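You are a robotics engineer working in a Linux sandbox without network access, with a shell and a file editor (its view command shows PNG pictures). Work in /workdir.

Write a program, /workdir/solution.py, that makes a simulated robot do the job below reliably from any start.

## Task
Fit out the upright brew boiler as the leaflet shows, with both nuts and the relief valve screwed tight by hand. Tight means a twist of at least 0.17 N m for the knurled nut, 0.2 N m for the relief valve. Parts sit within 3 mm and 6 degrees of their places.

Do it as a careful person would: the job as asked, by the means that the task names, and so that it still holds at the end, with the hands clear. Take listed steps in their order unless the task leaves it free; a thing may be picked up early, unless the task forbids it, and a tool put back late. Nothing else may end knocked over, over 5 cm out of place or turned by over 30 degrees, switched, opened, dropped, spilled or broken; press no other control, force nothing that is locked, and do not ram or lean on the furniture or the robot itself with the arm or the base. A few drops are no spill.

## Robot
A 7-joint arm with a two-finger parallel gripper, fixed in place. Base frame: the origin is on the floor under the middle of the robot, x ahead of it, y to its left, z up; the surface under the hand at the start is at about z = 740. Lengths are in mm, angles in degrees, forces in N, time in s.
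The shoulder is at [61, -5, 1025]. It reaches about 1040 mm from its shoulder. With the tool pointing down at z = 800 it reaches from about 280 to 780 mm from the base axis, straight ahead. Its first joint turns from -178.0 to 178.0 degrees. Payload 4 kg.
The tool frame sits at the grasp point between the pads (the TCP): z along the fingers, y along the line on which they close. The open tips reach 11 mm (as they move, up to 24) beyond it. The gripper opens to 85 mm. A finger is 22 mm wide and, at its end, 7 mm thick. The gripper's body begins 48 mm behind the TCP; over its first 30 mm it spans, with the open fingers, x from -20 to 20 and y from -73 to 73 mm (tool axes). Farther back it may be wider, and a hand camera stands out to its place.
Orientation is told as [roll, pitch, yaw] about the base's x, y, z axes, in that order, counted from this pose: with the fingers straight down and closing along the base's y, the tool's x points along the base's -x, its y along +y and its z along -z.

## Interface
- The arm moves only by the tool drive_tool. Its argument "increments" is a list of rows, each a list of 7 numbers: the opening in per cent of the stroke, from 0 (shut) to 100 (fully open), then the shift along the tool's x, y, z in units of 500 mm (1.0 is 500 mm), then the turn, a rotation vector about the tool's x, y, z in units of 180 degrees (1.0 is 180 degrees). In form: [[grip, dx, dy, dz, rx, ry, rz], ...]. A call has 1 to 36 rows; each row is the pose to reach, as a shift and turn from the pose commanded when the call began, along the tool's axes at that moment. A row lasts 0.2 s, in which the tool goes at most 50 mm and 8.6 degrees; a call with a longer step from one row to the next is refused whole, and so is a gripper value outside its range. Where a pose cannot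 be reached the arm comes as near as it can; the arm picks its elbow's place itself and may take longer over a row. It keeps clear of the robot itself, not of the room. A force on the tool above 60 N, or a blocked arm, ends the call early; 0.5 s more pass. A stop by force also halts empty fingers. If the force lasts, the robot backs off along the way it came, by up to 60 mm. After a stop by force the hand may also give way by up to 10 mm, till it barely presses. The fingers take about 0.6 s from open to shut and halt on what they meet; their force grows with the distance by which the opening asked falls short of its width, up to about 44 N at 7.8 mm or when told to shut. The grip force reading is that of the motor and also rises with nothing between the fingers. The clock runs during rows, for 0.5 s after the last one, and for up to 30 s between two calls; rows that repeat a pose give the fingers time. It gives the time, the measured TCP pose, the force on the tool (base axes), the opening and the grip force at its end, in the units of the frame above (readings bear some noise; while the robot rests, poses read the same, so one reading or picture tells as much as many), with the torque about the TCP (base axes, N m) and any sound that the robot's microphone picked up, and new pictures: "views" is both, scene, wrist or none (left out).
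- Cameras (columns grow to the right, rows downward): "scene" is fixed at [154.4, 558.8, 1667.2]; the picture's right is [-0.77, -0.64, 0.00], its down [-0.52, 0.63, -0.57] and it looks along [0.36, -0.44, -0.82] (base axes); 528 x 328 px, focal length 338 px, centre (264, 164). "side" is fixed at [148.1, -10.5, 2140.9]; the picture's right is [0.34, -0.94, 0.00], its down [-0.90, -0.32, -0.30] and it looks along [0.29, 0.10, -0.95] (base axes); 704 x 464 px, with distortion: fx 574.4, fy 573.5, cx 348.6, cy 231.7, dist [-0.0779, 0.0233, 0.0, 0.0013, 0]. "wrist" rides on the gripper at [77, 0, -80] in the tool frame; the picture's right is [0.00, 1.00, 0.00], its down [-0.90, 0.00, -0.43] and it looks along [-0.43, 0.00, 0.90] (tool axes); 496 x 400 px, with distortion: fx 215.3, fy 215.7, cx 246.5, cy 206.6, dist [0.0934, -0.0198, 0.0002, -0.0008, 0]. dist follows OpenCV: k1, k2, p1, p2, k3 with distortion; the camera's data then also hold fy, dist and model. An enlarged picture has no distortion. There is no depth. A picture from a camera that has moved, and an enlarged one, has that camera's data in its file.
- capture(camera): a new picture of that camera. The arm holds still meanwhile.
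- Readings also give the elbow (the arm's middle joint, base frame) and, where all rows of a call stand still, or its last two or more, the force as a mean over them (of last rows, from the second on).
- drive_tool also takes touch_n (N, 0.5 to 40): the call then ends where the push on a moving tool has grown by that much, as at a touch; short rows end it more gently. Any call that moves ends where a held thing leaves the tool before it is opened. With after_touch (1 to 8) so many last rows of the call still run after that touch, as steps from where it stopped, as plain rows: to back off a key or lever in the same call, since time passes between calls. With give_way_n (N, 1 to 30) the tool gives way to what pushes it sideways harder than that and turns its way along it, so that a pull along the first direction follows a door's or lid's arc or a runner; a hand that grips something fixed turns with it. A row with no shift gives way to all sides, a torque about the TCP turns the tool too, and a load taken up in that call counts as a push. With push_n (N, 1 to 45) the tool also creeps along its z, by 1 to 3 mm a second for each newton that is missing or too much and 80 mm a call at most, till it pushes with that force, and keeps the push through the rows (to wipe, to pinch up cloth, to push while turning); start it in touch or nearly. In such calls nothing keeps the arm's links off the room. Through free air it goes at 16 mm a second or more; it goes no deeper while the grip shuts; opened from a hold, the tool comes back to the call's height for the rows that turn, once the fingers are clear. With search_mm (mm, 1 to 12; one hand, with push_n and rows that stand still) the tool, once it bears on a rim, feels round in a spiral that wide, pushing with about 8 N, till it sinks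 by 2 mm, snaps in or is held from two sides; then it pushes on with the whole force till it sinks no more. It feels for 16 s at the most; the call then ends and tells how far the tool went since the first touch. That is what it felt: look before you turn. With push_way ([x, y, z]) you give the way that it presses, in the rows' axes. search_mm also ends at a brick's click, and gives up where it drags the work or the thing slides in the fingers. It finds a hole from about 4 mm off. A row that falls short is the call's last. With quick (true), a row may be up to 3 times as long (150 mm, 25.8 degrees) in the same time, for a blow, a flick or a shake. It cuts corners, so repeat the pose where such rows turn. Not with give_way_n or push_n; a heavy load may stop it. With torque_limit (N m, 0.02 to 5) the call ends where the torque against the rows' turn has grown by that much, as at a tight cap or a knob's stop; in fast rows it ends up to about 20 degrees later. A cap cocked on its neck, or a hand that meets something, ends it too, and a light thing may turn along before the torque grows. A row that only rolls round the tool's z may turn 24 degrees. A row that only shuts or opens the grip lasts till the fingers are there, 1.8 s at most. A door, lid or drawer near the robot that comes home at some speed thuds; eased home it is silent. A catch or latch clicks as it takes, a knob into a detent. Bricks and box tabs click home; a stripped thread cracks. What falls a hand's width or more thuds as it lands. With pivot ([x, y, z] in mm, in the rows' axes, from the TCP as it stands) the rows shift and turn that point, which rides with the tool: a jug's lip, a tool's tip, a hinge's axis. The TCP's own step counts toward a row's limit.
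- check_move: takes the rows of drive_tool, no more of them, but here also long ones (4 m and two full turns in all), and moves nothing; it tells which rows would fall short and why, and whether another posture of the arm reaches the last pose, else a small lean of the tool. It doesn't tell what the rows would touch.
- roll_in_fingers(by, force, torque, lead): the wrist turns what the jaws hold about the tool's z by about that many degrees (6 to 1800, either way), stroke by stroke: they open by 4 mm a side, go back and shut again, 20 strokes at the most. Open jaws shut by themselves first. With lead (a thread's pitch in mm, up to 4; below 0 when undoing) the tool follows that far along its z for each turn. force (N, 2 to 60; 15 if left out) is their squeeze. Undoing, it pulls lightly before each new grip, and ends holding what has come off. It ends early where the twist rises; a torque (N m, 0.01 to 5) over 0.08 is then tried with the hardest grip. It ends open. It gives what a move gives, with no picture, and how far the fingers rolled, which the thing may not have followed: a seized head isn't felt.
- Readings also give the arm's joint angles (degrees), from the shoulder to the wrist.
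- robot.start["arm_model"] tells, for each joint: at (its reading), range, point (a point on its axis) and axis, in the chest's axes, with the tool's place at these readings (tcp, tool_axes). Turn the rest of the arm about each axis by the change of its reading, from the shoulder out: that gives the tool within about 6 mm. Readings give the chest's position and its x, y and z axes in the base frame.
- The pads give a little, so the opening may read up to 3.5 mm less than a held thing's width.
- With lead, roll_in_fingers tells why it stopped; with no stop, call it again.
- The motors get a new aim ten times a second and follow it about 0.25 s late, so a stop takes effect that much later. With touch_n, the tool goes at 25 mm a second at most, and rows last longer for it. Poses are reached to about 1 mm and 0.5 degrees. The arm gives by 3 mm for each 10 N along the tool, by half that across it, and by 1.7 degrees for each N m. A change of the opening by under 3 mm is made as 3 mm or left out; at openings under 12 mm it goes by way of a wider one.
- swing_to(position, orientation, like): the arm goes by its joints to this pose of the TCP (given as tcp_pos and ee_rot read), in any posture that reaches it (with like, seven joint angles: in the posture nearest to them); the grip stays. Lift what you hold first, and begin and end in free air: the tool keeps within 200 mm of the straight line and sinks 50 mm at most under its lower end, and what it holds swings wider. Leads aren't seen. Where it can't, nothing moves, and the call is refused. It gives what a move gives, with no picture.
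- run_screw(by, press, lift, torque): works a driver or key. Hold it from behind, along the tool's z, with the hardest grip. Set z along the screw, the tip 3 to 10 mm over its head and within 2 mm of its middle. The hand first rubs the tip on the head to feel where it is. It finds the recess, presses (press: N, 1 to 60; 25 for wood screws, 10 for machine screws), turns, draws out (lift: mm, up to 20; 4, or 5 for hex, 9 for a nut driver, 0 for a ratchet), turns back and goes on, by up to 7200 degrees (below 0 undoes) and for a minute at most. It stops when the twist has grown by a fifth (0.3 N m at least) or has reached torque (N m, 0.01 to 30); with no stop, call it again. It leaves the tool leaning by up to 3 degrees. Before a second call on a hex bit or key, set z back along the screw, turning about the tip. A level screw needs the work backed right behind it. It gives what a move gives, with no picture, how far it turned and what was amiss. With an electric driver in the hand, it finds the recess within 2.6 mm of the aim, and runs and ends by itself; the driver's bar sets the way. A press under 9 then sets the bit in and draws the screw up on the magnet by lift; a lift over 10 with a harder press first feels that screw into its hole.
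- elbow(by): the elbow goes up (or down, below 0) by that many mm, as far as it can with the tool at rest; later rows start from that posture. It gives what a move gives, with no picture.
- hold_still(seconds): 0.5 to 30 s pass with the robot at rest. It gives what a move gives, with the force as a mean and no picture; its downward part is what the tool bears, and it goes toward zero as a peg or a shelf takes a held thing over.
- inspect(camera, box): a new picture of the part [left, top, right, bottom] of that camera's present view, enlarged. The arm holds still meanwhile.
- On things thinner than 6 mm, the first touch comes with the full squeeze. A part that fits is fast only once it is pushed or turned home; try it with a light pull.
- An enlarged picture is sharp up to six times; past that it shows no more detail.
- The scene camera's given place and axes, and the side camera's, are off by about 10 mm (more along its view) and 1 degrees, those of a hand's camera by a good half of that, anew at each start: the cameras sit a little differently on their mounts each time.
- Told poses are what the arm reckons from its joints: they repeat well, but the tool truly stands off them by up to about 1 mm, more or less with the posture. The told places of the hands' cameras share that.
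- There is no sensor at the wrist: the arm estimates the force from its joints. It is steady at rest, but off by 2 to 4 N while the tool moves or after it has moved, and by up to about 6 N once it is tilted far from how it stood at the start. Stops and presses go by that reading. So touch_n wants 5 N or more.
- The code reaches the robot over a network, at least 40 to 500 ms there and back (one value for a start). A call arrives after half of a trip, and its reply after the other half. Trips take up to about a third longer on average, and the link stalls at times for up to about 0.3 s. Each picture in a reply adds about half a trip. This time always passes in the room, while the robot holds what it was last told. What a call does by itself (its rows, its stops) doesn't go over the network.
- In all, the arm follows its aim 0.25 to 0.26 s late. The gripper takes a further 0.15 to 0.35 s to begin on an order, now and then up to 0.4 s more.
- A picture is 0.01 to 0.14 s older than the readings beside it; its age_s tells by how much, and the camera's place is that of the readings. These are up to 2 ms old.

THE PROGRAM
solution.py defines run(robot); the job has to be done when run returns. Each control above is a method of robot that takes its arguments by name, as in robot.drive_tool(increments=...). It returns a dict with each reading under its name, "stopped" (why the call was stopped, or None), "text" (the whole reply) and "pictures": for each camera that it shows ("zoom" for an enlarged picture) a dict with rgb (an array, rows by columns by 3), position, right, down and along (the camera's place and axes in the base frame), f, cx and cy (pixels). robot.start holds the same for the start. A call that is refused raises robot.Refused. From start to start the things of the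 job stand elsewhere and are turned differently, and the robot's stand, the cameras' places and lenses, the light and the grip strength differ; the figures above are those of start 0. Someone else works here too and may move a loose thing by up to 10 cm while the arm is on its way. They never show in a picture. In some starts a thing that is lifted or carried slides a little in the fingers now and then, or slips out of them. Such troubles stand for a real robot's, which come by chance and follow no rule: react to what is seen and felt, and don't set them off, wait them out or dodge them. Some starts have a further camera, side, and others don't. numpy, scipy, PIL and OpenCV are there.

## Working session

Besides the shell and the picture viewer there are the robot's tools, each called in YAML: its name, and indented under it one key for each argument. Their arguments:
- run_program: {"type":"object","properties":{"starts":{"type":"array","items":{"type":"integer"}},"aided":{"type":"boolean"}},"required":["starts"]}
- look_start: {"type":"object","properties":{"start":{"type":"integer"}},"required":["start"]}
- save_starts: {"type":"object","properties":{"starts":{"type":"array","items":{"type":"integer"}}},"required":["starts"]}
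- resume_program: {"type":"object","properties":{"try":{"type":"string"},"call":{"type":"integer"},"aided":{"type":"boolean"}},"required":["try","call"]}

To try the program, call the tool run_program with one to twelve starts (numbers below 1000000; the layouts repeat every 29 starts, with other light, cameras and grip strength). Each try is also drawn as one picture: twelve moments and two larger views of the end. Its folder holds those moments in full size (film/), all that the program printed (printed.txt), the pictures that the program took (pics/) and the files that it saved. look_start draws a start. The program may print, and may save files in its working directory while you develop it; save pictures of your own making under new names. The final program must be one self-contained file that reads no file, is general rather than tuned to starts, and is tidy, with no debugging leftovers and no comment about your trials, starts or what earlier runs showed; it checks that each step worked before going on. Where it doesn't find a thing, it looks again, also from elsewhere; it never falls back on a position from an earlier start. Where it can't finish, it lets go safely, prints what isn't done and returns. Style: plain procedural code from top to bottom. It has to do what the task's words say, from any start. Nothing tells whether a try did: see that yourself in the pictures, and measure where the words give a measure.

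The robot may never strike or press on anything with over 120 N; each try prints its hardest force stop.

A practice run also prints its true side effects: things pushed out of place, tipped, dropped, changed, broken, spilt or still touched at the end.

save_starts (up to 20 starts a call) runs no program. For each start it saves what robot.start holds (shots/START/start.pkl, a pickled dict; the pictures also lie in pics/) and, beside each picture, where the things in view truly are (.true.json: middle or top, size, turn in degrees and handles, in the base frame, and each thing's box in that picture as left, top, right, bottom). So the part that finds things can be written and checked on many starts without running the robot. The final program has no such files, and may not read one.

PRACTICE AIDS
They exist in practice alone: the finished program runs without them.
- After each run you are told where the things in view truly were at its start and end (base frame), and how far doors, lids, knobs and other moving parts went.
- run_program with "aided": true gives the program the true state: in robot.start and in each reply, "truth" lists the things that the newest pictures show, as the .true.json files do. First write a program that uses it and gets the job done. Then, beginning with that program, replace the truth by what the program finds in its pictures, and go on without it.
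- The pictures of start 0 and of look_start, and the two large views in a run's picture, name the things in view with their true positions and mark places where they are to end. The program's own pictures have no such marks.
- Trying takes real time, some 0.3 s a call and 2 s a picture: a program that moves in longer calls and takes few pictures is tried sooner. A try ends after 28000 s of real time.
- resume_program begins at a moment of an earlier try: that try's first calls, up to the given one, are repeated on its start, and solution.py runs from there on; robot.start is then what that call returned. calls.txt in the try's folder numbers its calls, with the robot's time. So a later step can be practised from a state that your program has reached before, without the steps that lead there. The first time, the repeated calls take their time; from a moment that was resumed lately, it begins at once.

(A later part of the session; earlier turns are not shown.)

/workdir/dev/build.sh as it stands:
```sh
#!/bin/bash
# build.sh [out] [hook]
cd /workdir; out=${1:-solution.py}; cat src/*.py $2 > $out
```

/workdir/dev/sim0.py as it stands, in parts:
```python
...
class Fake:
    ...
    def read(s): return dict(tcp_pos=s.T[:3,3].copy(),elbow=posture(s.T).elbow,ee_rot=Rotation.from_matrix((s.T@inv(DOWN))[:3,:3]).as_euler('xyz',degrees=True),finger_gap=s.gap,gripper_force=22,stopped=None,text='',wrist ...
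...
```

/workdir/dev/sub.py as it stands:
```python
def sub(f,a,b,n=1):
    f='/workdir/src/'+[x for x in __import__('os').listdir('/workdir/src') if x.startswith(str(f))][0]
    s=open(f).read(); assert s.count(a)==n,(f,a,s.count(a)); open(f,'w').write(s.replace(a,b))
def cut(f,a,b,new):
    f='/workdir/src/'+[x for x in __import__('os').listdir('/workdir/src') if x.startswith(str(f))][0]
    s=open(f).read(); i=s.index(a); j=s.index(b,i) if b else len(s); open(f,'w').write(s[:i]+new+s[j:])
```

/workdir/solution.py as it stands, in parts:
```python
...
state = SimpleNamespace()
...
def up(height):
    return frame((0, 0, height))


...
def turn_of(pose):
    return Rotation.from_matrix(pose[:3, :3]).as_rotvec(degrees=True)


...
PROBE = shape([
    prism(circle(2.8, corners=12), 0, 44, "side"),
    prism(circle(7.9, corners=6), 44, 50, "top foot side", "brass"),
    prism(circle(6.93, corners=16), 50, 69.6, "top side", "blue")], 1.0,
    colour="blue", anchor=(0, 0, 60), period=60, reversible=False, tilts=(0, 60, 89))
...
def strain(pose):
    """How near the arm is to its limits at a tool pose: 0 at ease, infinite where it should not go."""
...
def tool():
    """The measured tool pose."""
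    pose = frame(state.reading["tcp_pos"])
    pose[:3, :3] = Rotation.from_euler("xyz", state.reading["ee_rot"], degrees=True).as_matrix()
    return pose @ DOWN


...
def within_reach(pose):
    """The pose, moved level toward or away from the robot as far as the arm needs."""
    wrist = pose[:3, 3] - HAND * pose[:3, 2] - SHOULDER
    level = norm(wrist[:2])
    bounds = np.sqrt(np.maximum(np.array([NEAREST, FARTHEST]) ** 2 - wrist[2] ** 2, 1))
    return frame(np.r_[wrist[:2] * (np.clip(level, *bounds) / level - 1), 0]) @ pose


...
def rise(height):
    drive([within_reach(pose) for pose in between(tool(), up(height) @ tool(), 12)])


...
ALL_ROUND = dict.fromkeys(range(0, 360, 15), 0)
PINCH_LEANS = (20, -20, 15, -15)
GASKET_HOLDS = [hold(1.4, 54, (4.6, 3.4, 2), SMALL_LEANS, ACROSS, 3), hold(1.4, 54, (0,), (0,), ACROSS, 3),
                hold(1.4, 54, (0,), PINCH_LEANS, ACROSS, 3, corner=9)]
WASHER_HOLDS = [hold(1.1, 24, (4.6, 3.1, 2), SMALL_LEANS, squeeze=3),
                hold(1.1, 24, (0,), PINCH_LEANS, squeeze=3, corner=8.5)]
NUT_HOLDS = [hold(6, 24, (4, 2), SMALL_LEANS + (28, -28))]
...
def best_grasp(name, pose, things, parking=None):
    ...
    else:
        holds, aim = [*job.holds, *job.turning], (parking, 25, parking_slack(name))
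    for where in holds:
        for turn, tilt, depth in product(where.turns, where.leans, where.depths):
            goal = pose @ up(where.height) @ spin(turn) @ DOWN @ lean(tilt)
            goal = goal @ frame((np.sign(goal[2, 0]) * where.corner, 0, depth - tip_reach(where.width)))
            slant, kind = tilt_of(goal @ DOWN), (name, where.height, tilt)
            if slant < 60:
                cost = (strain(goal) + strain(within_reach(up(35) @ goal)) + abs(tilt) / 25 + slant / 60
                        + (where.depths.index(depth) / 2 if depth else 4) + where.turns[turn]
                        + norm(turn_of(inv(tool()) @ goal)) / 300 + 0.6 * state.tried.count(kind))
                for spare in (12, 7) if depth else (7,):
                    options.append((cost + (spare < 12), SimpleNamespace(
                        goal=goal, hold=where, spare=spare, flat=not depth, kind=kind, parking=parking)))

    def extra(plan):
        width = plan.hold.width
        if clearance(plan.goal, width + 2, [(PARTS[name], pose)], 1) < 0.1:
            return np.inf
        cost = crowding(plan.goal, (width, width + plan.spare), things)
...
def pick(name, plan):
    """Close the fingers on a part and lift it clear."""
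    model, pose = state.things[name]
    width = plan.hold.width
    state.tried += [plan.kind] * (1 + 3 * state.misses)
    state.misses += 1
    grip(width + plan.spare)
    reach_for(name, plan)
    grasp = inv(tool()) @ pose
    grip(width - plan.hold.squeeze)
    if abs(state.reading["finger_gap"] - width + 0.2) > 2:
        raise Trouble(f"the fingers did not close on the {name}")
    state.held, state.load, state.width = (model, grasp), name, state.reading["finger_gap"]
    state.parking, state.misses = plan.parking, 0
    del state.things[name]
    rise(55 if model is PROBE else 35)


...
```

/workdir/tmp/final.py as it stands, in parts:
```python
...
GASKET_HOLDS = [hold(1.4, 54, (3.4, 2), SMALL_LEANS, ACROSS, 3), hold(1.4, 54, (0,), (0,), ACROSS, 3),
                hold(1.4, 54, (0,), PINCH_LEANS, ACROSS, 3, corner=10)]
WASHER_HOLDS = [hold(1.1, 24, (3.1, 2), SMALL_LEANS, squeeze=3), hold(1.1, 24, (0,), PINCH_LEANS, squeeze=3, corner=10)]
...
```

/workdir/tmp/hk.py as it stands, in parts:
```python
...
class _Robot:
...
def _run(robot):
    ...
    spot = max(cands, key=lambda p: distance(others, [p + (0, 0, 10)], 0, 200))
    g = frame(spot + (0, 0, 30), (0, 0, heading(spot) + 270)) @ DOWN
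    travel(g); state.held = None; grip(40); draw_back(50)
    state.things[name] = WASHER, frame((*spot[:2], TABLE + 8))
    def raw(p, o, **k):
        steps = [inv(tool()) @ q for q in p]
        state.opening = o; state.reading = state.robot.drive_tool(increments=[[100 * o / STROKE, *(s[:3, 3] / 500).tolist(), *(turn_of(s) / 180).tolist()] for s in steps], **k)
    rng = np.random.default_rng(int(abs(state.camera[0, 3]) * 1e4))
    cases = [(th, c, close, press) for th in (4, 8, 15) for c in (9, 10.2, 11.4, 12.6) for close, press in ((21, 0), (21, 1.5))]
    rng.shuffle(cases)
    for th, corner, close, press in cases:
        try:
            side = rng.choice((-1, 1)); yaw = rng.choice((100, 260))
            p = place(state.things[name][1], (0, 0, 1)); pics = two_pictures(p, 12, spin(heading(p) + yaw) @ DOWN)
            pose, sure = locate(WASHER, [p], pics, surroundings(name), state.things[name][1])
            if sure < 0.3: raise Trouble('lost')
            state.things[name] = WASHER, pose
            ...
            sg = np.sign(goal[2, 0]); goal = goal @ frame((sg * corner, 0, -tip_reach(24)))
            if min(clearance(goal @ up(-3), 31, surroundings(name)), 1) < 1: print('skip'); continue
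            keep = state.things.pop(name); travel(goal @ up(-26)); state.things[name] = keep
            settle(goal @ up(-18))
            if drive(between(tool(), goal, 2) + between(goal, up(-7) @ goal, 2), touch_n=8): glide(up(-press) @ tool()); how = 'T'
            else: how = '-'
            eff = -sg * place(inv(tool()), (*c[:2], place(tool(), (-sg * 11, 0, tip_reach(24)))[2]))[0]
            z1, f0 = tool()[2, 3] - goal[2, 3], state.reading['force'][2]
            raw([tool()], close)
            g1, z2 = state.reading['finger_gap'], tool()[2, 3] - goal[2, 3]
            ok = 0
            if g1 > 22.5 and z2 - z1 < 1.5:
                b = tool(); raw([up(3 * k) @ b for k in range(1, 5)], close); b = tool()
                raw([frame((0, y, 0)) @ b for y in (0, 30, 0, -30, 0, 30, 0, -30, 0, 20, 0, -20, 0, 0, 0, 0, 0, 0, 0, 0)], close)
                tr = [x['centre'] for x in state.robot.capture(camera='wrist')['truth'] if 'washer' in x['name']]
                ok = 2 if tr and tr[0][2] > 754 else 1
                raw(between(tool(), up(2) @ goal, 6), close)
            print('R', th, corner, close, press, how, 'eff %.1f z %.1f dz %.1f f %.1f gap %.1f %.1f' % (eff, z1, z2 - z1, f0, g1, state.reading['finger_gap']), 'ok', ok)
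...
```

```bash
cd /workdir; grep -B3 -A2 "above 60\|force on the tool .*60\|passed 60" runs/035_start63/log.txt | cut -c1-260 | head -20; grep -n "stopped in" runs/035_start63/log.txt | grep -v "changed\|held thing" | cut -c1-330 | head -5
python3 - <<'EOF'
s=open('dev/e10.py').read()
s=s.replace("for th in (4, 8, 15) for c in (9, 10.2, 11.4, 12.6) for close, press in ((21, 0), (21, 1.5))]","for th in (12, 22, 35) for c in (10.6, 11.6) for close in (21, 21.4) for press in (0.5, 4)]")
s=s.replace("            raw([tool()], close)\n","            if close > 21.2: raw([tool()], 24.6)\n            raw([tool()], close)\n")
open('dev/e10.py','w').write(s)
EOF
cat dev/hook_log.py dev/e10.py > tmp/hk.py; dev/build.sh solution.py tmp/hk.py
```

```text
 203.6 #107 . drive n=2 g=31.0  -> [547.0, 342.4, 792.1] [0.0, -4.3, -64.5] gap 30.0 F [-2.7, -1.6, 1.4] T [0.23, -0.31, -0.1] q [36 54 -3 70  8 57 74]  
 204.9 #108 . drive n=2 g=31.0  -> [546.6, 341.1, 791.6] [0.2, -4.0, -64.2] gap 30.0 F [-3.3, -0.9, 1.6] T [0.14, -0.38, -0.01] q [36 53 -3 71  8 57 74]  
 206.2 #109 . drive n=14 g=31.0 {'touch_n': 8} -> [547.0, 340.1, 770.4] [-0.2, -3.6, -64.2] gap 30.4 F [-2.6, -2.1, 7.6] T [0.16, 0.01, -0.05] q [35 55 -3 71  8 55 74]  
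 209.9 #110 . drive n=1 g=21.0  -> [548.7, 340.5, 773.3] [-0.2, -3.4, -64.1] gap 20.8 F [-0.3, -2.5, 1.1] T [0.37, -0.08, -0.1] q [35 55 -4 71  8 55 75] stopped in row 1: the force on the tool passed its limit at 60 N (the readings are from after the stop); th
 211.5 #110 PRINT R 4 10.2 21 0 - eff 10.1 z -3.2 dz 2.9 f 7.6 gap 20.8 20.8 ok 0
 211.5 #111 . drive n=1 g=33.0  -> [548.8, 341.5, 773.3] [-0.1, -3.4, -64.1] gap 32.9 F [-0.6, -2.7, 1.6] T [0.35, -0.11, -0.09] q [35 55 -4 71  8 55 75]  
146: 209.9 #110 . drive n=1 g=21.0  -> [548.7, 340.5, 773.3] [-0.2, -3.4, -64.1] gap 20.8 F [-0.3, -2.5, 1.1] T [0.37, -0.08, -0.1] q [35 55 -4 71  8 55 75] stopped in row 1: the force on the tool passed its limit at 60 N (the readings are from after the stop); the commanded pose is now the measured one 
```

run_program:
  starts: [63,4,9,12]
  aided: true

```text
start 63: the program ran to its end; ended at 103 s after 44 calls; force stops 0; side effects: none; picture: runs/036_start63/film.png
truly, at the start (base frame, mm): upright brew boiler middle [704.0, 129.0, 816.0], turned 78.0 degrees; flange gasket middle [643.0, 377.0, 757.0], turned -93.0 degrees; coiled heating element middle [520.0, -122.0, 790.0], turned 171.0 degrees; thermostat probe middle [759.0, -59.0, 787.0], turned -65.0 degrees; copper washer middle [636.0, 293.0, 757.0], turned -93.0 degrees; knurled nut middle [638.0, 516.0, 746.0], turned -104.0 degrees; knurled nut middle [594.0, 309.0, 754.0], turned -83.0 degrees; relief valve middle [577.0, -19.0, 752.0], turned 28.0 degrees; kitting board middle [738.0, -123.0, 790.0], turned -65.0 degrees
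truly, at the end (base frame, mm): upright brew boiler middle [704.0, 129.0, 816.0], turned 78.0 degrees; flange gasket middle [643.0, 377.0, 757.0], turned -93.0 degrees; coiled heating element middle [520.0, -122.0, 790.0], turned 171.0 degrees; thermostat probe middle [759.0, -59.0, 787.0], turned -65.0 degrees; copper washer middle [544.0, 353.0, 749.0], turned -44.0 degrees; knurled nut middle [638.0, 516.0, 746.0], turned -104.0 degrees; knurled nut middle [594.0, 309.0, 754.0], turned -83.0 degrees; relief valve middle [577.0, -19.0, 752.0], turned 28.0 degrees; kitting board middle [597.0, 335.0, 748.0], turned -93.0 degrees
Traceback (most recent call last):
  File "solution.py", line 1811, in run
    try: _run(_Robot(robot))
         ~~~~^^^^^^^^^^^^^^^
  File "solution.py", line 1828, in _run
    travel(g); state.held = None; grip(40); draw_back(50)
    ~~~~~~^^^
  File "solution.py", line 529, in travel
    drive(path + [goal])
    ~~~~~^^^^^^^^^^^^^^^
  File "solution.py", line 392, in drive
    raise Trouble("the part left the fingers")
<run_path>.Trouble: the part left the fingers

start 4: the program ran to its end; ended at 879 s after 521 calls; force stops 0; side effects: none; picture: runs/036_start4/film.png
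truly, at the start (base frame, mm): upright brew boiler middle [549.0, 161.0, 816.0], turned 33.0 degrees; flange gasket middle [674.0, 466.0, 757.0], turned -105.0 degrees; coiled heating element middle [614.0, -46.0, 798.0], turned -47.0 degrees; thermostat probe middle [663.0, -86.0, 787.0], turned -124.0 degrees; copper washer middle [649.0, 384.0, 757.0], turned -105.0 degrees; knurled nut middle [600.0, 392.0, 754.0], turned -60.0 degrees; knurled nut middle [438.0, 327.0, 746.0], turned -27.0 degrees; relief valve middle [513.0, -52.0, 759.0], turned 53.0 degrees
truly, at the end (base frame, mm): upright brew boiler middle [549.0, 161.0, 816.0], turned 33.0 degrees; flange gasket middle [677.0, 466.0, 757.0], turned -106.0 degrees; coiled heating element middle [614.0, -46.0, 798.0], turned -47.0 degrees; thermostat probe middle [663.0, -86.0, 787.0], turned -124.0 degrees; copper washer middle [582.0, 458.0, 749.0], turned -50.0 degrees; knurled nut middle [602.0, 394.0, 754.0], turned -61.0 degrees; knurled nut middle [438.0, 327.0, 746.0], turned -27.0 degrees; relief valve middle [513.0, -52.0, 759.0], turned 53.0 degrees; kitting board middle [622.0, 435.0, 748.0], turned -106.0 degrees; leaflet middle [872.0, 193.0, 873.0], turned -98.0 degrees
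105 R 12 10.6 21.4 4 T eff 10.3 z -1.3 dz 2.6 f 4.9 gap 20.9 20.9 ok 0
115 35 a pose was out of reach
174 35 a pose was out of reach
247 R 12 11.6 21 4 T eff 11.0 z -1.6 dz 0.5 f 5.2 gap 23.5 20.9 ok 1
271 R 22 11.6 21.4 4 - eff 11.3 z -1.5 dz 0.5 f 7.3 gap 23.5 23.5 ok 2
296 R 22 10.6 21.4 4 T eff 11.3 z -1.0 dz 0.6 f 5.7 gap 23.5 23.5 ok 2
318 R 12 10.6 21 4 T eff 9.7 z -1.4 dz 0.5 f 5.3 gap 23.5 23.5 ok 2
349 R 35 10.6 21 0.5 T eff 10.8 z -0.6 dz 0.5 f 1.0 gap 23.5 23.5 ok 2
379 R 22 11.6 21.4 0.5 - eff 11.7 z -1.5 dz 0.3 f 6.1 gap 23.5 23.5 ok 1
420 R 22 11.6 21 4 T eff 11.1 z -1.4 dz 0.6 f 5.7 gap 23.5 23.5 ok 2
444 R 12 10.6 21 0.5 - eff 10.1 z -1.2 dz 0.8 f 7.4 gap 23.5 23.5 ok 2
455 35 a pose was out of reach
531 R 22 10.6 21.4 0.5 T eff 11.0 z -1.3 dz 0.5 f 2.3 gap 23.5 23.5 ok 2
554 R 12 11.6 21 0.5 T eff 11.2 z -1.4 dz 0.5 f 3.5 gap 23.5 23.5 ok 2
579 R 12 11.6 21.4 4 - eff 11.3 z -1.6 dz 0.6 f 6.9 gap 23.5 23.5 ok 2
593 35 a pose was out of reach
660 R 22 11.6 21 0.5 - eff 12.3 z -2.1 dz 0.8 f 6.5 gap 23.5 23.5 ok 2
685 R 12 10.6 21.4 0.5 T eff 10.5 z -1.4 dz 0.5 f 2.0 gap 23.5 23.5 ok 2
716 R 35 11.6 21 4 - eff 11.0 z -2.2 dz 0.5 f 7.5 gap 23.5 23.5 ok 2
748 R 35 10.6 21.4 4 T eff 10.8 z -0.7 dz 0.5 f 4.3 gap 23.5 23.5 ok 2
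774 R 12 11.6 21.4 0.5 T eff 11.8 z -1.4 dz 0.6 f 2.3 gap 23.5 23.5 ok 2
787 35 a pose was out of reach
855 R 22 10.6 21 0.5 T eff 10.7 z -1.5 dz 0.6 f 3.7 gap 23.5 23.5 ok 2
876 R 22 10.6 21 4 - eff 10.8 z -1.1 dz 0.5 f 6.5 gap 23.5 23.5 ok 1

start 9: the program ran to its end; ended at 944 s after 464 calls; force stops 0; side effects: none; picture: runs/036_start9/film.png
truly, at the start (base frame, mm): upright brew boiler middle [708.0, -25.0, 816.0], turned -98.0 degrees; flange gasket middle [740.0, 299.0, 757.0], turned -99.0 degrees; coiled heating element middle [735.0, -270.0, 762.0], turned -115.0 degrees; thermostat probe middle [622.0, -200.0, 787.0], turned -86.0 degrees; copper washer middle [725.0, 215.0, 757.0], turned -99.0 degrees; knurled nut middle [552.0, 265.0, 746.0], turned 28.0 degrees; knurled nut middle [625.0, 106.0, 746.0], turned 128.0 degrees; relief valve middle [583.0, -220.0, 760.0], turned 102.0 degrees; kitting board middle [581.0, -253.0, 790.0], turned -86.0 degrees
truly, at the end (base frame, mm): upright brew boiler middle [708.0, -25.0, 816.0], turned -98.0 degrees; flange gasket middle [749.0, 302.0, 757.0], turned -99.0 degrees; coiled heating element middle [735.0, -270.0, 762.0], turned -115.0 degrees; thermostat probe middle [622.0, -200.0, 787.0], turned -86.0 degrees; copper washer middle [656.0, 229.0, 749.0], turned -90.0 degrees; knurled nut middle [552.0, 265.0, 746.0], turned 28.0 degrees; knurled nut middle [625.0, 106.0, 746.0], turned 128.0 degrees; relief valve middle [583.0, -220.0, 760.0], turned 102.0 degrees; kitting board middle [699.0, 264.0, 748.0], turned -99.0 degrees; leaflet middle [991.0, 49.0, 873.0], turned -85.0 degrees
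137 R 22 10.6 21.4 0.5 T eff 11.0 z -1.7 dz 0.5 f 2.2 gap 23.5 21.3 ok 1
171 R 35 10.6 21 0.5 - eff 10.8 z -1.9 dz 0.4 f 7.3 gap 23.5 20.4 ok 1
205 R 12 10.6 21 4 T eff 10.6 z -1.9 dz 0.7 f 6.6 gap 23.5 20.4 ok 1
237 R 35 11.6 21.4 0.5 - eff 11.5 z -2.4 dz 0.4 f 8.1 gap 23.5 23.5 ok 2
273 R 22 11.6 21.4 0.5 - eff 11.7 z -2.2 dz 0.5 f 7.9 gap 24.1 24.1 ok 2
306 R 22 10.6 21 4 T eff 10.8 z -2.0 dz 0.5 f 5.1 gap 23.5 19.9 ok 1
342 R 22 11.6 21.4 4 T eff 11.5 z -2.2 dz 0.5 f 6.2 gap 23.5 23.5 ok 2
366 R 12 10.6 21.4 0.5 T eff 10.2 z -1.7 dz 2.2 f 2.5 gap 21.6 21.6 ok 0
397 R 12 11.6 21 4 T eff 11.3 z -2.3 dz 0.6 f 5.6 gap 23.5 23.5 ok 2
435 R 12 11.6 21 0.5 T eff 11.7 z -1.8 dz 0.5 f 2.2 gap 23.5 23.5 ok 2
468 R 22 11.6 21 4 T eff 11.7 z -2.3 dz 0.5 f 6.8 gap 23.5 23.5 ok 2
505 R 22 10.6 21 0.5 T eff 11.4 z -1.9 dz 0.2 f 2.1 gap 23.5 23.5 ok 2
540 R 12 10.6 21 0.5 T eff 10.6 z -1.9 dz 0.5 f 1.7 gap 23.5 23.5 ok 2
583 R 12 10.6 21.4 4 T eff 10.8 z -1.8 dz 0.4 f 6.9 gap 23.5 23.5 ok 2
627 R 35 11.6 21.4 4 T eff 11.6 z -2.0 dz 0.1 f 7.7 gap 23.5 23.5 ok 2
660 R 12 11.6 21.4 4 T eff 11.1 z -2.2 dz 0.7 f 6.3 gap 23.5 23.5 ok 2
693 R 22 10.6 21.4 4 T eff 11.4 z -1.9 dz 0.5 f 6.3 gap 23.5 23.5 ok 2
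724 R 35 10.6 21 4 T eff 11.0 z -1.8 dz 0.5 f 7.1 gap 23.5 23.5 ok 2
760 R 35 11.6 21 0.5 T eff 12.1 z -2.3 dz 0.4 f 2.6 gap 23.5 23.5 ok 2
801 R 12 11.6 21.4 0.5 T eff 11.6 z -2.1 dz 0.4 f 2.8 gap 23.5 23.5 ok 2
827 R 35 11.6 21 4 - eff 11.5 z -2.4 dz 0.5 f 7.3 gap 23.5 23.5 ok 2
864 R 35 10.6 21.4 4 T eff 11.1 z -1.6 dz 0.5 f 7.7 gap 23.5 23.5 ok 2
901 R 35 10.6 21.4 0.5 T eff 10.6 z -1.7 dz 0.6 f 3.7 gap 23.5 23.5 ok 2
941 R 22 11.6 21 0.5 T eff 11.5 z -2.0 dz 0.4 f 3.6 gap 23.5 23.5 ok 2

start 12: the program ran to its end; ended at 679 s after 420 calls; force stops 0; side effects: none; picture: runs/036_start12/film.png
truly, at the start (base frame, mm): upright brew boiler middle [531.0, 92.0, 816.0], turned -66.0 degrees; flange gasket middle [604.0, 355.0, 757.0], turned -90.0 degrees; coiled heating element middle [683.0, -85.0, 790.0], turned -12.0 degrees; thermostat probe middle [598.0, -138.0, 787.0], turned -79.0 degrees; copper washer middle [601.0, 270.0, 757.0], turned -90.0 degrees; knurled nut middle [519.0, 458.0, 746.0], turned 46.0 degrees; knurled nut middle [413.0, 251.0, 746.0], turned 120.0 degrees; relief valve middle [449.0, -61.0, 752.0], turned 90.0 degrees; kitting board middle [563.0, -196.0, 790.0], turned -79.0 degrees
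truly, at the end (base frame, mm): upright brew boiler middle [531.0, 91.0, 816.0], turned -66.0 degrees; flange gasket middle [618.0, 362.0, 757.0], turned -90.0 degrees; coiled heating element middle [683.0, -85.0, 790.0], turned -12.0 degrees; thermostat probe middle [598.0, -138.0, 787.0], turned -79.0 degrees; copper washer middle [514.0, 274.0, 749.0], turned -38.0 degrees; knurled nut middle [519.0, 458.0, 746.0], turned 46.0 degrees; knurled nut middle [413.0, 251.0, 746.0], turned 120.0 degrees; relief valve middle [449.0, -61.0, 752.0], turned 90.0 degrees; kitting board middle [574.0, 317.0, 748.0], turned -90.0 degrees; leaflet middle [865.0, -1.0, 873.0], turned -96.0 degrees
123 R 22 10.6 21 4 T eff 10.9 z -1.9 dz 0.6 f 7.8 gap 23.6 21.6 ok 1
131 skip
165 R 35 11.6 21 0.5 T eff 11.2 z -2.2 dz 0.7 f 4.0 gap 23.6 23.6 ok 2
193 R 12 11.6 21.4 0.5 T eff 12.1 z -2.1 dz 2.2 f 0.1 gap 21.6 21.6 ok 0
210 R 12 10.6 21 0.5 T eff 10.4 z -1.8 dz 2.2 f 2.4 gap 20.8 20.8 ok 0
235 R 12 11.6 21 4 T eff 12.5 z -1.9 dz 0.2 f 10.0 gap 23.2 21.6 ok 1
259 R 35 11.6 21 4 T eff 11.3 z -2.6 dz 0.9 f 9.6 gap 23.6 21.2 ok 1
270 skip
297 R 22 11.6 21.4 0.5 T eff 11.4 z -2.2 dz 0.7 f 3.5 gap 23.6 23.6 ok 2
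322 R 22 10.6 21 0.5 T eff 10.5 z -1.8 dz 0.7 f 2.6 gap 23.6 23.6 ok 2
350 R 35 10.6 21.4 4 T eff 10.4 z -1.9 dz 2.1 f 9.9 gap 22.8 22.8 ok 0
376 R 12 10.6 21 4 T eff 10.4 z -2.0 dz 0.7 f 8.2 gap 23.6 20.4 ok 1
400 R 12 11.6 21 0.5 T eff 12.1 z -2.1 dz 0.6 f 3.3 gap 23.6 23.6 ok 2
425 R 12 10.6 21.4 4 T eff 10.8 z -2.1 dz 0.5 f 8.3 gap 23.6 23.6 ok 2
455 R 22 10.6 21.4 0.5 T eff 11.3 z -2.1 dz 0.7 f 4.7 gap 23.6 23.6 ok 2
463 skip
488 R 22 11.6 21 4 T eff 11.5 z -2.4 dz 0.5 f 8.8 gap 23.6 23.6 ok 2
502 skip
527 R 22 10.6 21.4 4 T eff 10.6 z -2.1 dz 0.7 f 9.3 gap 23.6 23.6 ok 2
561 R 12 10.6 21.4 0.5 T eff 10.3 z -1.8 dz 0.4 f 2.1 gap 23.6 23.6 ok 2
589 R 22 11.6 21 0.5 - eff 11.9 z -2.3 dz 0.4 f 7.3 gap 23.6 23.6 ok 2
620 R 12 11.6 21.4 4 T eff 11.8 z -2.3 dz 0.6 f 8.0 gap 23.6 23.6 ok 2
649 R 35 10.6 21 4 T eff 11.1 z -1.8 dz 0.4 f 8.5 gap 23.6 23.6 ok 2
676 R 22 11.6 21.4 4 T eff 11.4 z -2.2 dz 0.4 f 8.8 gap 23.6 23.6 ok 2
```

```bash
cd /workdir; cat > tmp/ed.py <<'EOF'
exec(open('/workdir/dev/sub.py').read())
sub(5, 'PINCH_LEANS = (20, -20, 15, -15)', 'PINCH_LEANS = (22, -22, 28, -28, 15, -15)')
sub(5, 'ACROSS, 3, corner=9)]', 'ACROSS, 3, corner=10)]')
sub(5, 'squeeze=3, corner=8.5)]', 'squeeze=3, corner=11.3)]')
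sub(5, '''                cost = (strain(goal) + strain(within_reach(up(35) @ goal)) + abs(tilt) / 25 + slant / 60
                        + (where.depths.index(depth) / 2 if depth else 4) + where.turns[turn]
                        + norm(turn_of(inv(tool()) @ goal)) / 300 + 0.6 * state.tried.count(kind))
''', '''                rank = where.depths.index(depth) / 2 if depth else 4 + where.leans.index(tilt) / 4
                cost = (strain(goal) + strain(within_reach(up(35) @ goal)) + abs(tilt) / 25 + slant / 60 + rank
                        + where.turns[turn] + norm(turn_of(inv(tool()) @ goal)) / 300 + 0.6 * state.tried.count(kind))
''')
sub(5, '''    state.parking, state.misses = plan.parking, 0
    del state.things[name]
    rise(55 if model is PROBE else 35)
''', '''    state.parking, state.misses = plan.parking, state.misses * plan.flat
    del state.things[name]
    rise(55 if model is PROBE else 35)
    state.misses = 0
''')
EOF
python3 tmp/ed.py; awk 'length>120' src/*.py; cat dev/hook_log.py dev/e8.py > tmp/hk.py; dev/build.sh solution.py tmp/hk.py; OPENBLAS_NUM_THREADS=1 timeout 500 python3 dev/sim0.py "range(0,6)" 2>&1 | tail -8
```

```text
0 373s cpu 22 gask(a0 s0) elem(a0 s0) nut(a0 s0) [0.0] nut(a0 s0) [0.0] prob(a0 s0) wash(a0 s0) valv(a105 s12) valv(a60 s33) valv(a12 s12) [0.0]
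1 346s cpu 6 gask(a6 s6) elem(a0 s0) nut(a0 s0) [0.0] nut(a0 s0) [0.0] prob(a0 s0) wash(a0 s0) valv(a60 s33) valv(a0 s0) [0.0]
2 366s cpu 6 gask(a0 s0) elem(a0 s0) nut(a0 s0) [0.0] nut(a0 s0) [0.0] prob(a0 s0) wash(a0 s0) valv(a60 s33) valv(a0 s0) [0.0]
3 372s cpu 24 gask(a18 s18) elem(a0 s0) nut(a0 s0) [0.0] nut(a0 s0) [0.0] prob(a0 s0) wash(a6 s6) valv(a90 s3) valv(a60 s33) valv(a0 s0) [0.0]
4 358s cpu 6 gask(a18 s18) elem(a0 s0) nut(a0 s0) [0.0] nut(a0 s0) [0.0] prob(a0 s0) wash(a6 s6) valv(a60 s14) valv(a0 s0) [0.0]
5 362s cpu 8 gask(a0 s0) elem(a0 s0) nut(a12 s12) [0.0] nut(a0 s0) [0.0] prob(a6 s6) wash(a0 s0) valv(a60 s33) valv(a18 s18) [0.0]
```

run_program:
  starts: [63,6,4,12]
  aided: true

```text
start 63: the program ran to its end; ended at 468 s after 215 calls; force stops 0; side effects: none; picture: runs/037_start63/film.png
truly, at the start (base frame, mm): upright brew boiler middle [704.0, 129.0, 816.0], turned 78.0 degrees; flange gasket middle [643.0, 377.0, 757.0], turned -93.0 degrees; coiled heating element middle [520.0, -122.0, 790.0], turned 171.0 degrees; thermostat probe middle [759.0, -59.0, 787.0], turned -65.0 degrees; copper washer middle [636.0, 293.0, 757.0], turned -93.0 degrees; knurled nut middle [638.0, 516.0, 746.0], turned -104.0 degrees; knurled nut middle [594.0, 309.0, 754.0], turned -83.0 degrees; relief valve middle [577.0, -19.0, 752.0], turned 28.0 degrees; kitting board middle [738.0, -123.0, 790.0], turned -65.0 degrees
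truly, at the end (base frame, mm): upright brew boiler middle [703.0, 129.0, 816.0], turned 78.0 degrees; flange gasket middle [647.0, 380.0, 757.0], turned -93.0 degrees; coiled heating element middle [520.0, -122.0, 790.0], turned 171.0 degrees; thermostat probe middle [759.0, -59.0, 787.0], turned -65.0 degrees; copper washer middle [551.0, 307.0, 749.0], turned 25.0 degrees; knurled nut middle [638.0, 516.0, 746.0], turned -104.0 degrees; knurled nut middle [597.0, 312.0, 754.0], turned -83.0 degrees; relief valve middle [577.0, -19.0, 752.0], turned 28.0 degrees; kitting board middle [600.0, 337.0, 748.0], turned -93.0 degrees
300 T stopped in row 3: the held thing left the tool; the commanded pose is now the measured one
468 ['ok', 'placed', 'ok', 'ok', 'ok', 'ok', 'FAIL', 'ok', 'ok', 'ok']

start 6: the program ran to its end; ended at 588 s after 288 calls; force stops 0; side effects: none; picture: runs/037_start6/film.png
truly, at the start (base frame, mm): upright brew boiler middle [711.0, 19.0, 816.0], turned 2.0 degrees; flange gasket middle [616.0, 337.0, 757.0], turned -88.0 degrees; coiled heating element middle [541.0, 17.0, 790.0], turned 30.0 degrees; thermostat probe middle [778.0, -118.0, 787.0], turned -88.0 degrees; copper washer middle [616.0, 252.0, 757.0], turned -88.0 degrees; knurled nut middle [495.0, 295.0, 754.0], turned -177.0 degrees; knurled nut middle [609.0, 137.0, 746.0], turned -32.0 degrees; relief valve middle [737.0, -265.0, 757.0], turned 170.0 degrees; kitting board middle [574.0, 291.0, 748.0], turned -88.0 degrees
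truly, at the end (base frame, mm): upright brew boiler middle [710.0, 20.0, 816.0], turned 2.0 degrees; flange gasket middle [616.0, 338.0, 757.0], turned -88.0 degrees; coiled heating element middle [541.0, 17.0, 790.0], turned 30.0 degrees; thermostat probe middle [778.0, -118.0, 787.0], turned -88.0 degrees; copper washer middle [539.0, 239.0, 749.0], turned 154.0 degrees; knurled nut middle [495.0, 295.0, 754.0], turned -177.0 degrees; knurled nut middle [526.0, 126.0, 746.0], turned -30.0 degrees; relief valve middle [737.0, -265.0, 757.0], turned 170.0 degrees; kitting board middle [574.0, 291.0, 748.0], turned -88.0 degrees; leaflet middle [977.0, 142.0, 873.0], turned -99.0 degrees
147 T the part left the fingers
241 T the copper washer is no longer where it was
351 T the part left the fingers
423 T the part left the fingers
496 T stopped in row 1: the held thing left the tool; the commanded pose is now the measured one
588 ['ok', 'placed', 'FAIL', 'ok', 'FAIL', 'ok', 'FAIL', 'FAIL', 'FAIL', 'ok']

start 4: the program ran to its end; ended at 637 s after 343 calls; force stops 0; side effects: none; picture: runs/037_start4/film.png
truly, at the start (base frame, mm): upright brew boiler middle [549.0, 161.0, 816.0], turned 33.0 degrees; flange gasket middle [674.0, 466.0, 757.0], turned -105.0 degrees; coiled heating element middle [614.0, -46.0, 798.0], turned -47.0 degrees; thermostat probe middle [663.0, -86.0, 787.0], turned -124.0 degrees; copper washer middle [649.0, 384.0, 757.0], turned -105.0 degrees; knurled nut middle [600.0, 392.0, 754.0], turned -60.0 degrees; knurled nut middle [438.0, 327.0, 746.0], turned -27.0 degrees; relief valve middle [513.0, -52.0, 759.0], turned 53.0 degrees
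truly, at the end (base frame, mm): upright brew boiler middle [549.0, 161.0, 816.0], turned 33.0 degrees; flange gasket middle [674.0, 466.0, 757.0], turned -105.0 degrees; coiled heating element middle [614.0, -46.0, 798.0], turned -47.0 degrees; thermostat probe middle [663.0, -86.0, 787.0], turned -124.0 degrees; copper washer middle [665.0, 780.0, 743.0], turned 79.0 degrees; knurled nut middle [600.0, 392.0, 754.0], turned -60.0 degrees; knurled nut middle [438.0, 327.0, 746.0], turned -27.0 degrees; relief valve middle [513.0, -52.0, 759.0], turned 53.0 degrees; kitting board middle [597.0, -102.0, 790.0], turned -124.0 degrees; brass elbow middle [861.0, -286.0, 752.0], turned 154.0 degrees; brass elbow middle [861.0, -335.0, 752.0], turned -160.0 degrees; brass elbow middle [910.0, -286.0, 752.0], turned -32.0 degrees; parts bin middle [910.0, -310.0, 770.0], turned -90.0 degrees; brass elbow middle [910.0, -335.0, 752.0], turned 56.0 degrees
181 T the part left the fingers
274 T stopped in row 1: the held thing left the tool; the commanded pose is now the measured one
334 T stopped in row 1: the held thing left the tool; the commanded pose is now the measured one
438 T stopped in row 3: the held thing left the tool; the commanded pose is now the measured one
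516 T the part left the fingers
); state.held = None; grip(40); draw_back(50)
    ~~~~~~^^^^^^^^^^^^^^^^^
  File "solution.py", line 529, in travel
    drive(path + [goal])
    ~~~~~^^^^^^^^^^^^^^^
  File "solution.py", line 392, in drive
    raise Trouble("the part left the fingers")
<run_path>.Trouble: the part left the fingers

During handling of the above exception, another exception occurred:

Traceback (most recent call last):
  File "solution.py", line 1812, in run
    try: _run(_Robot(robot))
         ~~~~^^^^^^^^^^^^^^^
  File "solution.py", line 1839, in _run
    print('T', t); res.append('FAIL'); recover(); survey(name)
                                                  ~~~~~~^^^^^^
  File "solution.py", line 1774, in g
    try: r = f(*a, **k)
             ~^^^^^^^^^
  File "solution.py", line 1123, in survey
    raise Trouble(f"the {wanted} was not found")
<run_path>.Trouble: the copper washer was not found

start 12: the program ran to its end; ended at 511 s after 254 calls; force stops 0; side effects: none; picture: runs/037_start12/film.png
truly, at the start (base frame, mm): upright brew boiler middle [531.0, 92.0, 816.0], turned -66.0 degrees; flange gasket middle [604.0, 355.0, 757.0], turned -90.0 degrees; coiled heating element middle [683.0, -85.0, 790.0], turned -12.0 degrees; thermostat probe middle [598.0, -138.0, 787.0], turned -79.0 degrees; copper washer middle [601.0, 270.0, 757.0], turned -90.0 degrees; knurled nut middle [519.0, 458.0, 746.0], turned 46.0 degrees; knurled nut middle [413.0, 251.0, 746.0], turned 120.0 degrees; relief valve middle [449.0, -61.0, 752.0], turned 90.0 degrees; kitting board middle [563.0, -196.0, 790.0], turned -79.0 degrees
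truly, at the end (base frame, mm): upright brew boiler middle [530.0, 92.0, 816.0], turned -67.0 degrees; flange gasket middle [605.0, 355.0, 757.0], turned -90.0 degrees; coiled heating element middle [683.0, -85.0, 790.0], turned -12.0 degrees; thermostat probe middle [598.0, -138.0, 787.0], turned -79.0 degrees; copper washer middle [526.0, 259.0, 749.0], turned 68.0 degrees; knurled nut middle [519.0, 458.0, 746.0], turned 46.0 degrees; knurled nut middle [413.0, 251.0, 746.0], turned 120.0 degrees; relief valve middle [449.0, -61.0, 752.0], turned 90.0 degrees; kitting board middle [561.0, 311.0, 748.0], turned -90.0 degrees; leaflet middle [865.0, -1.0, 873.0], turned -96.0 degrees
187 T the part left the fingers
304 T the copper washer is no longer where it was
412 T the part left the fingers
511 ['ok', 'placed', 'ok', 'FAIL', 'ok', 'ok', 'FAIL', 'ok', 'FAIL', 'ok']
```

```bash
cd /workdir; ls; ls runs | tail -20; wc -l src/*; cat dev/build.sh
```

```text
dev
pics
runs
shots
solution.py
src
start0
tmp
033_start4
033_start47
033_start6
033_start63
034_start3
034_start4
034_start6
034_start63
035_start3
035_start4
035_start6
035_start63
036_start12
036_start4
036_start63
036_start9
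037_start12
037_start4
037_start6
037_start63
  263 src/1_shapes.py
  285 src/2_arm.py
  297 src/3_camera.py
  305 src/4_survey.py
  584 src/5_handling.py
 1734 total
#!/bin/bash
# build.sh [out] [hook]
cd /workdir; out=${1:-solution.py}; cat src/*.py $2 > $out
```

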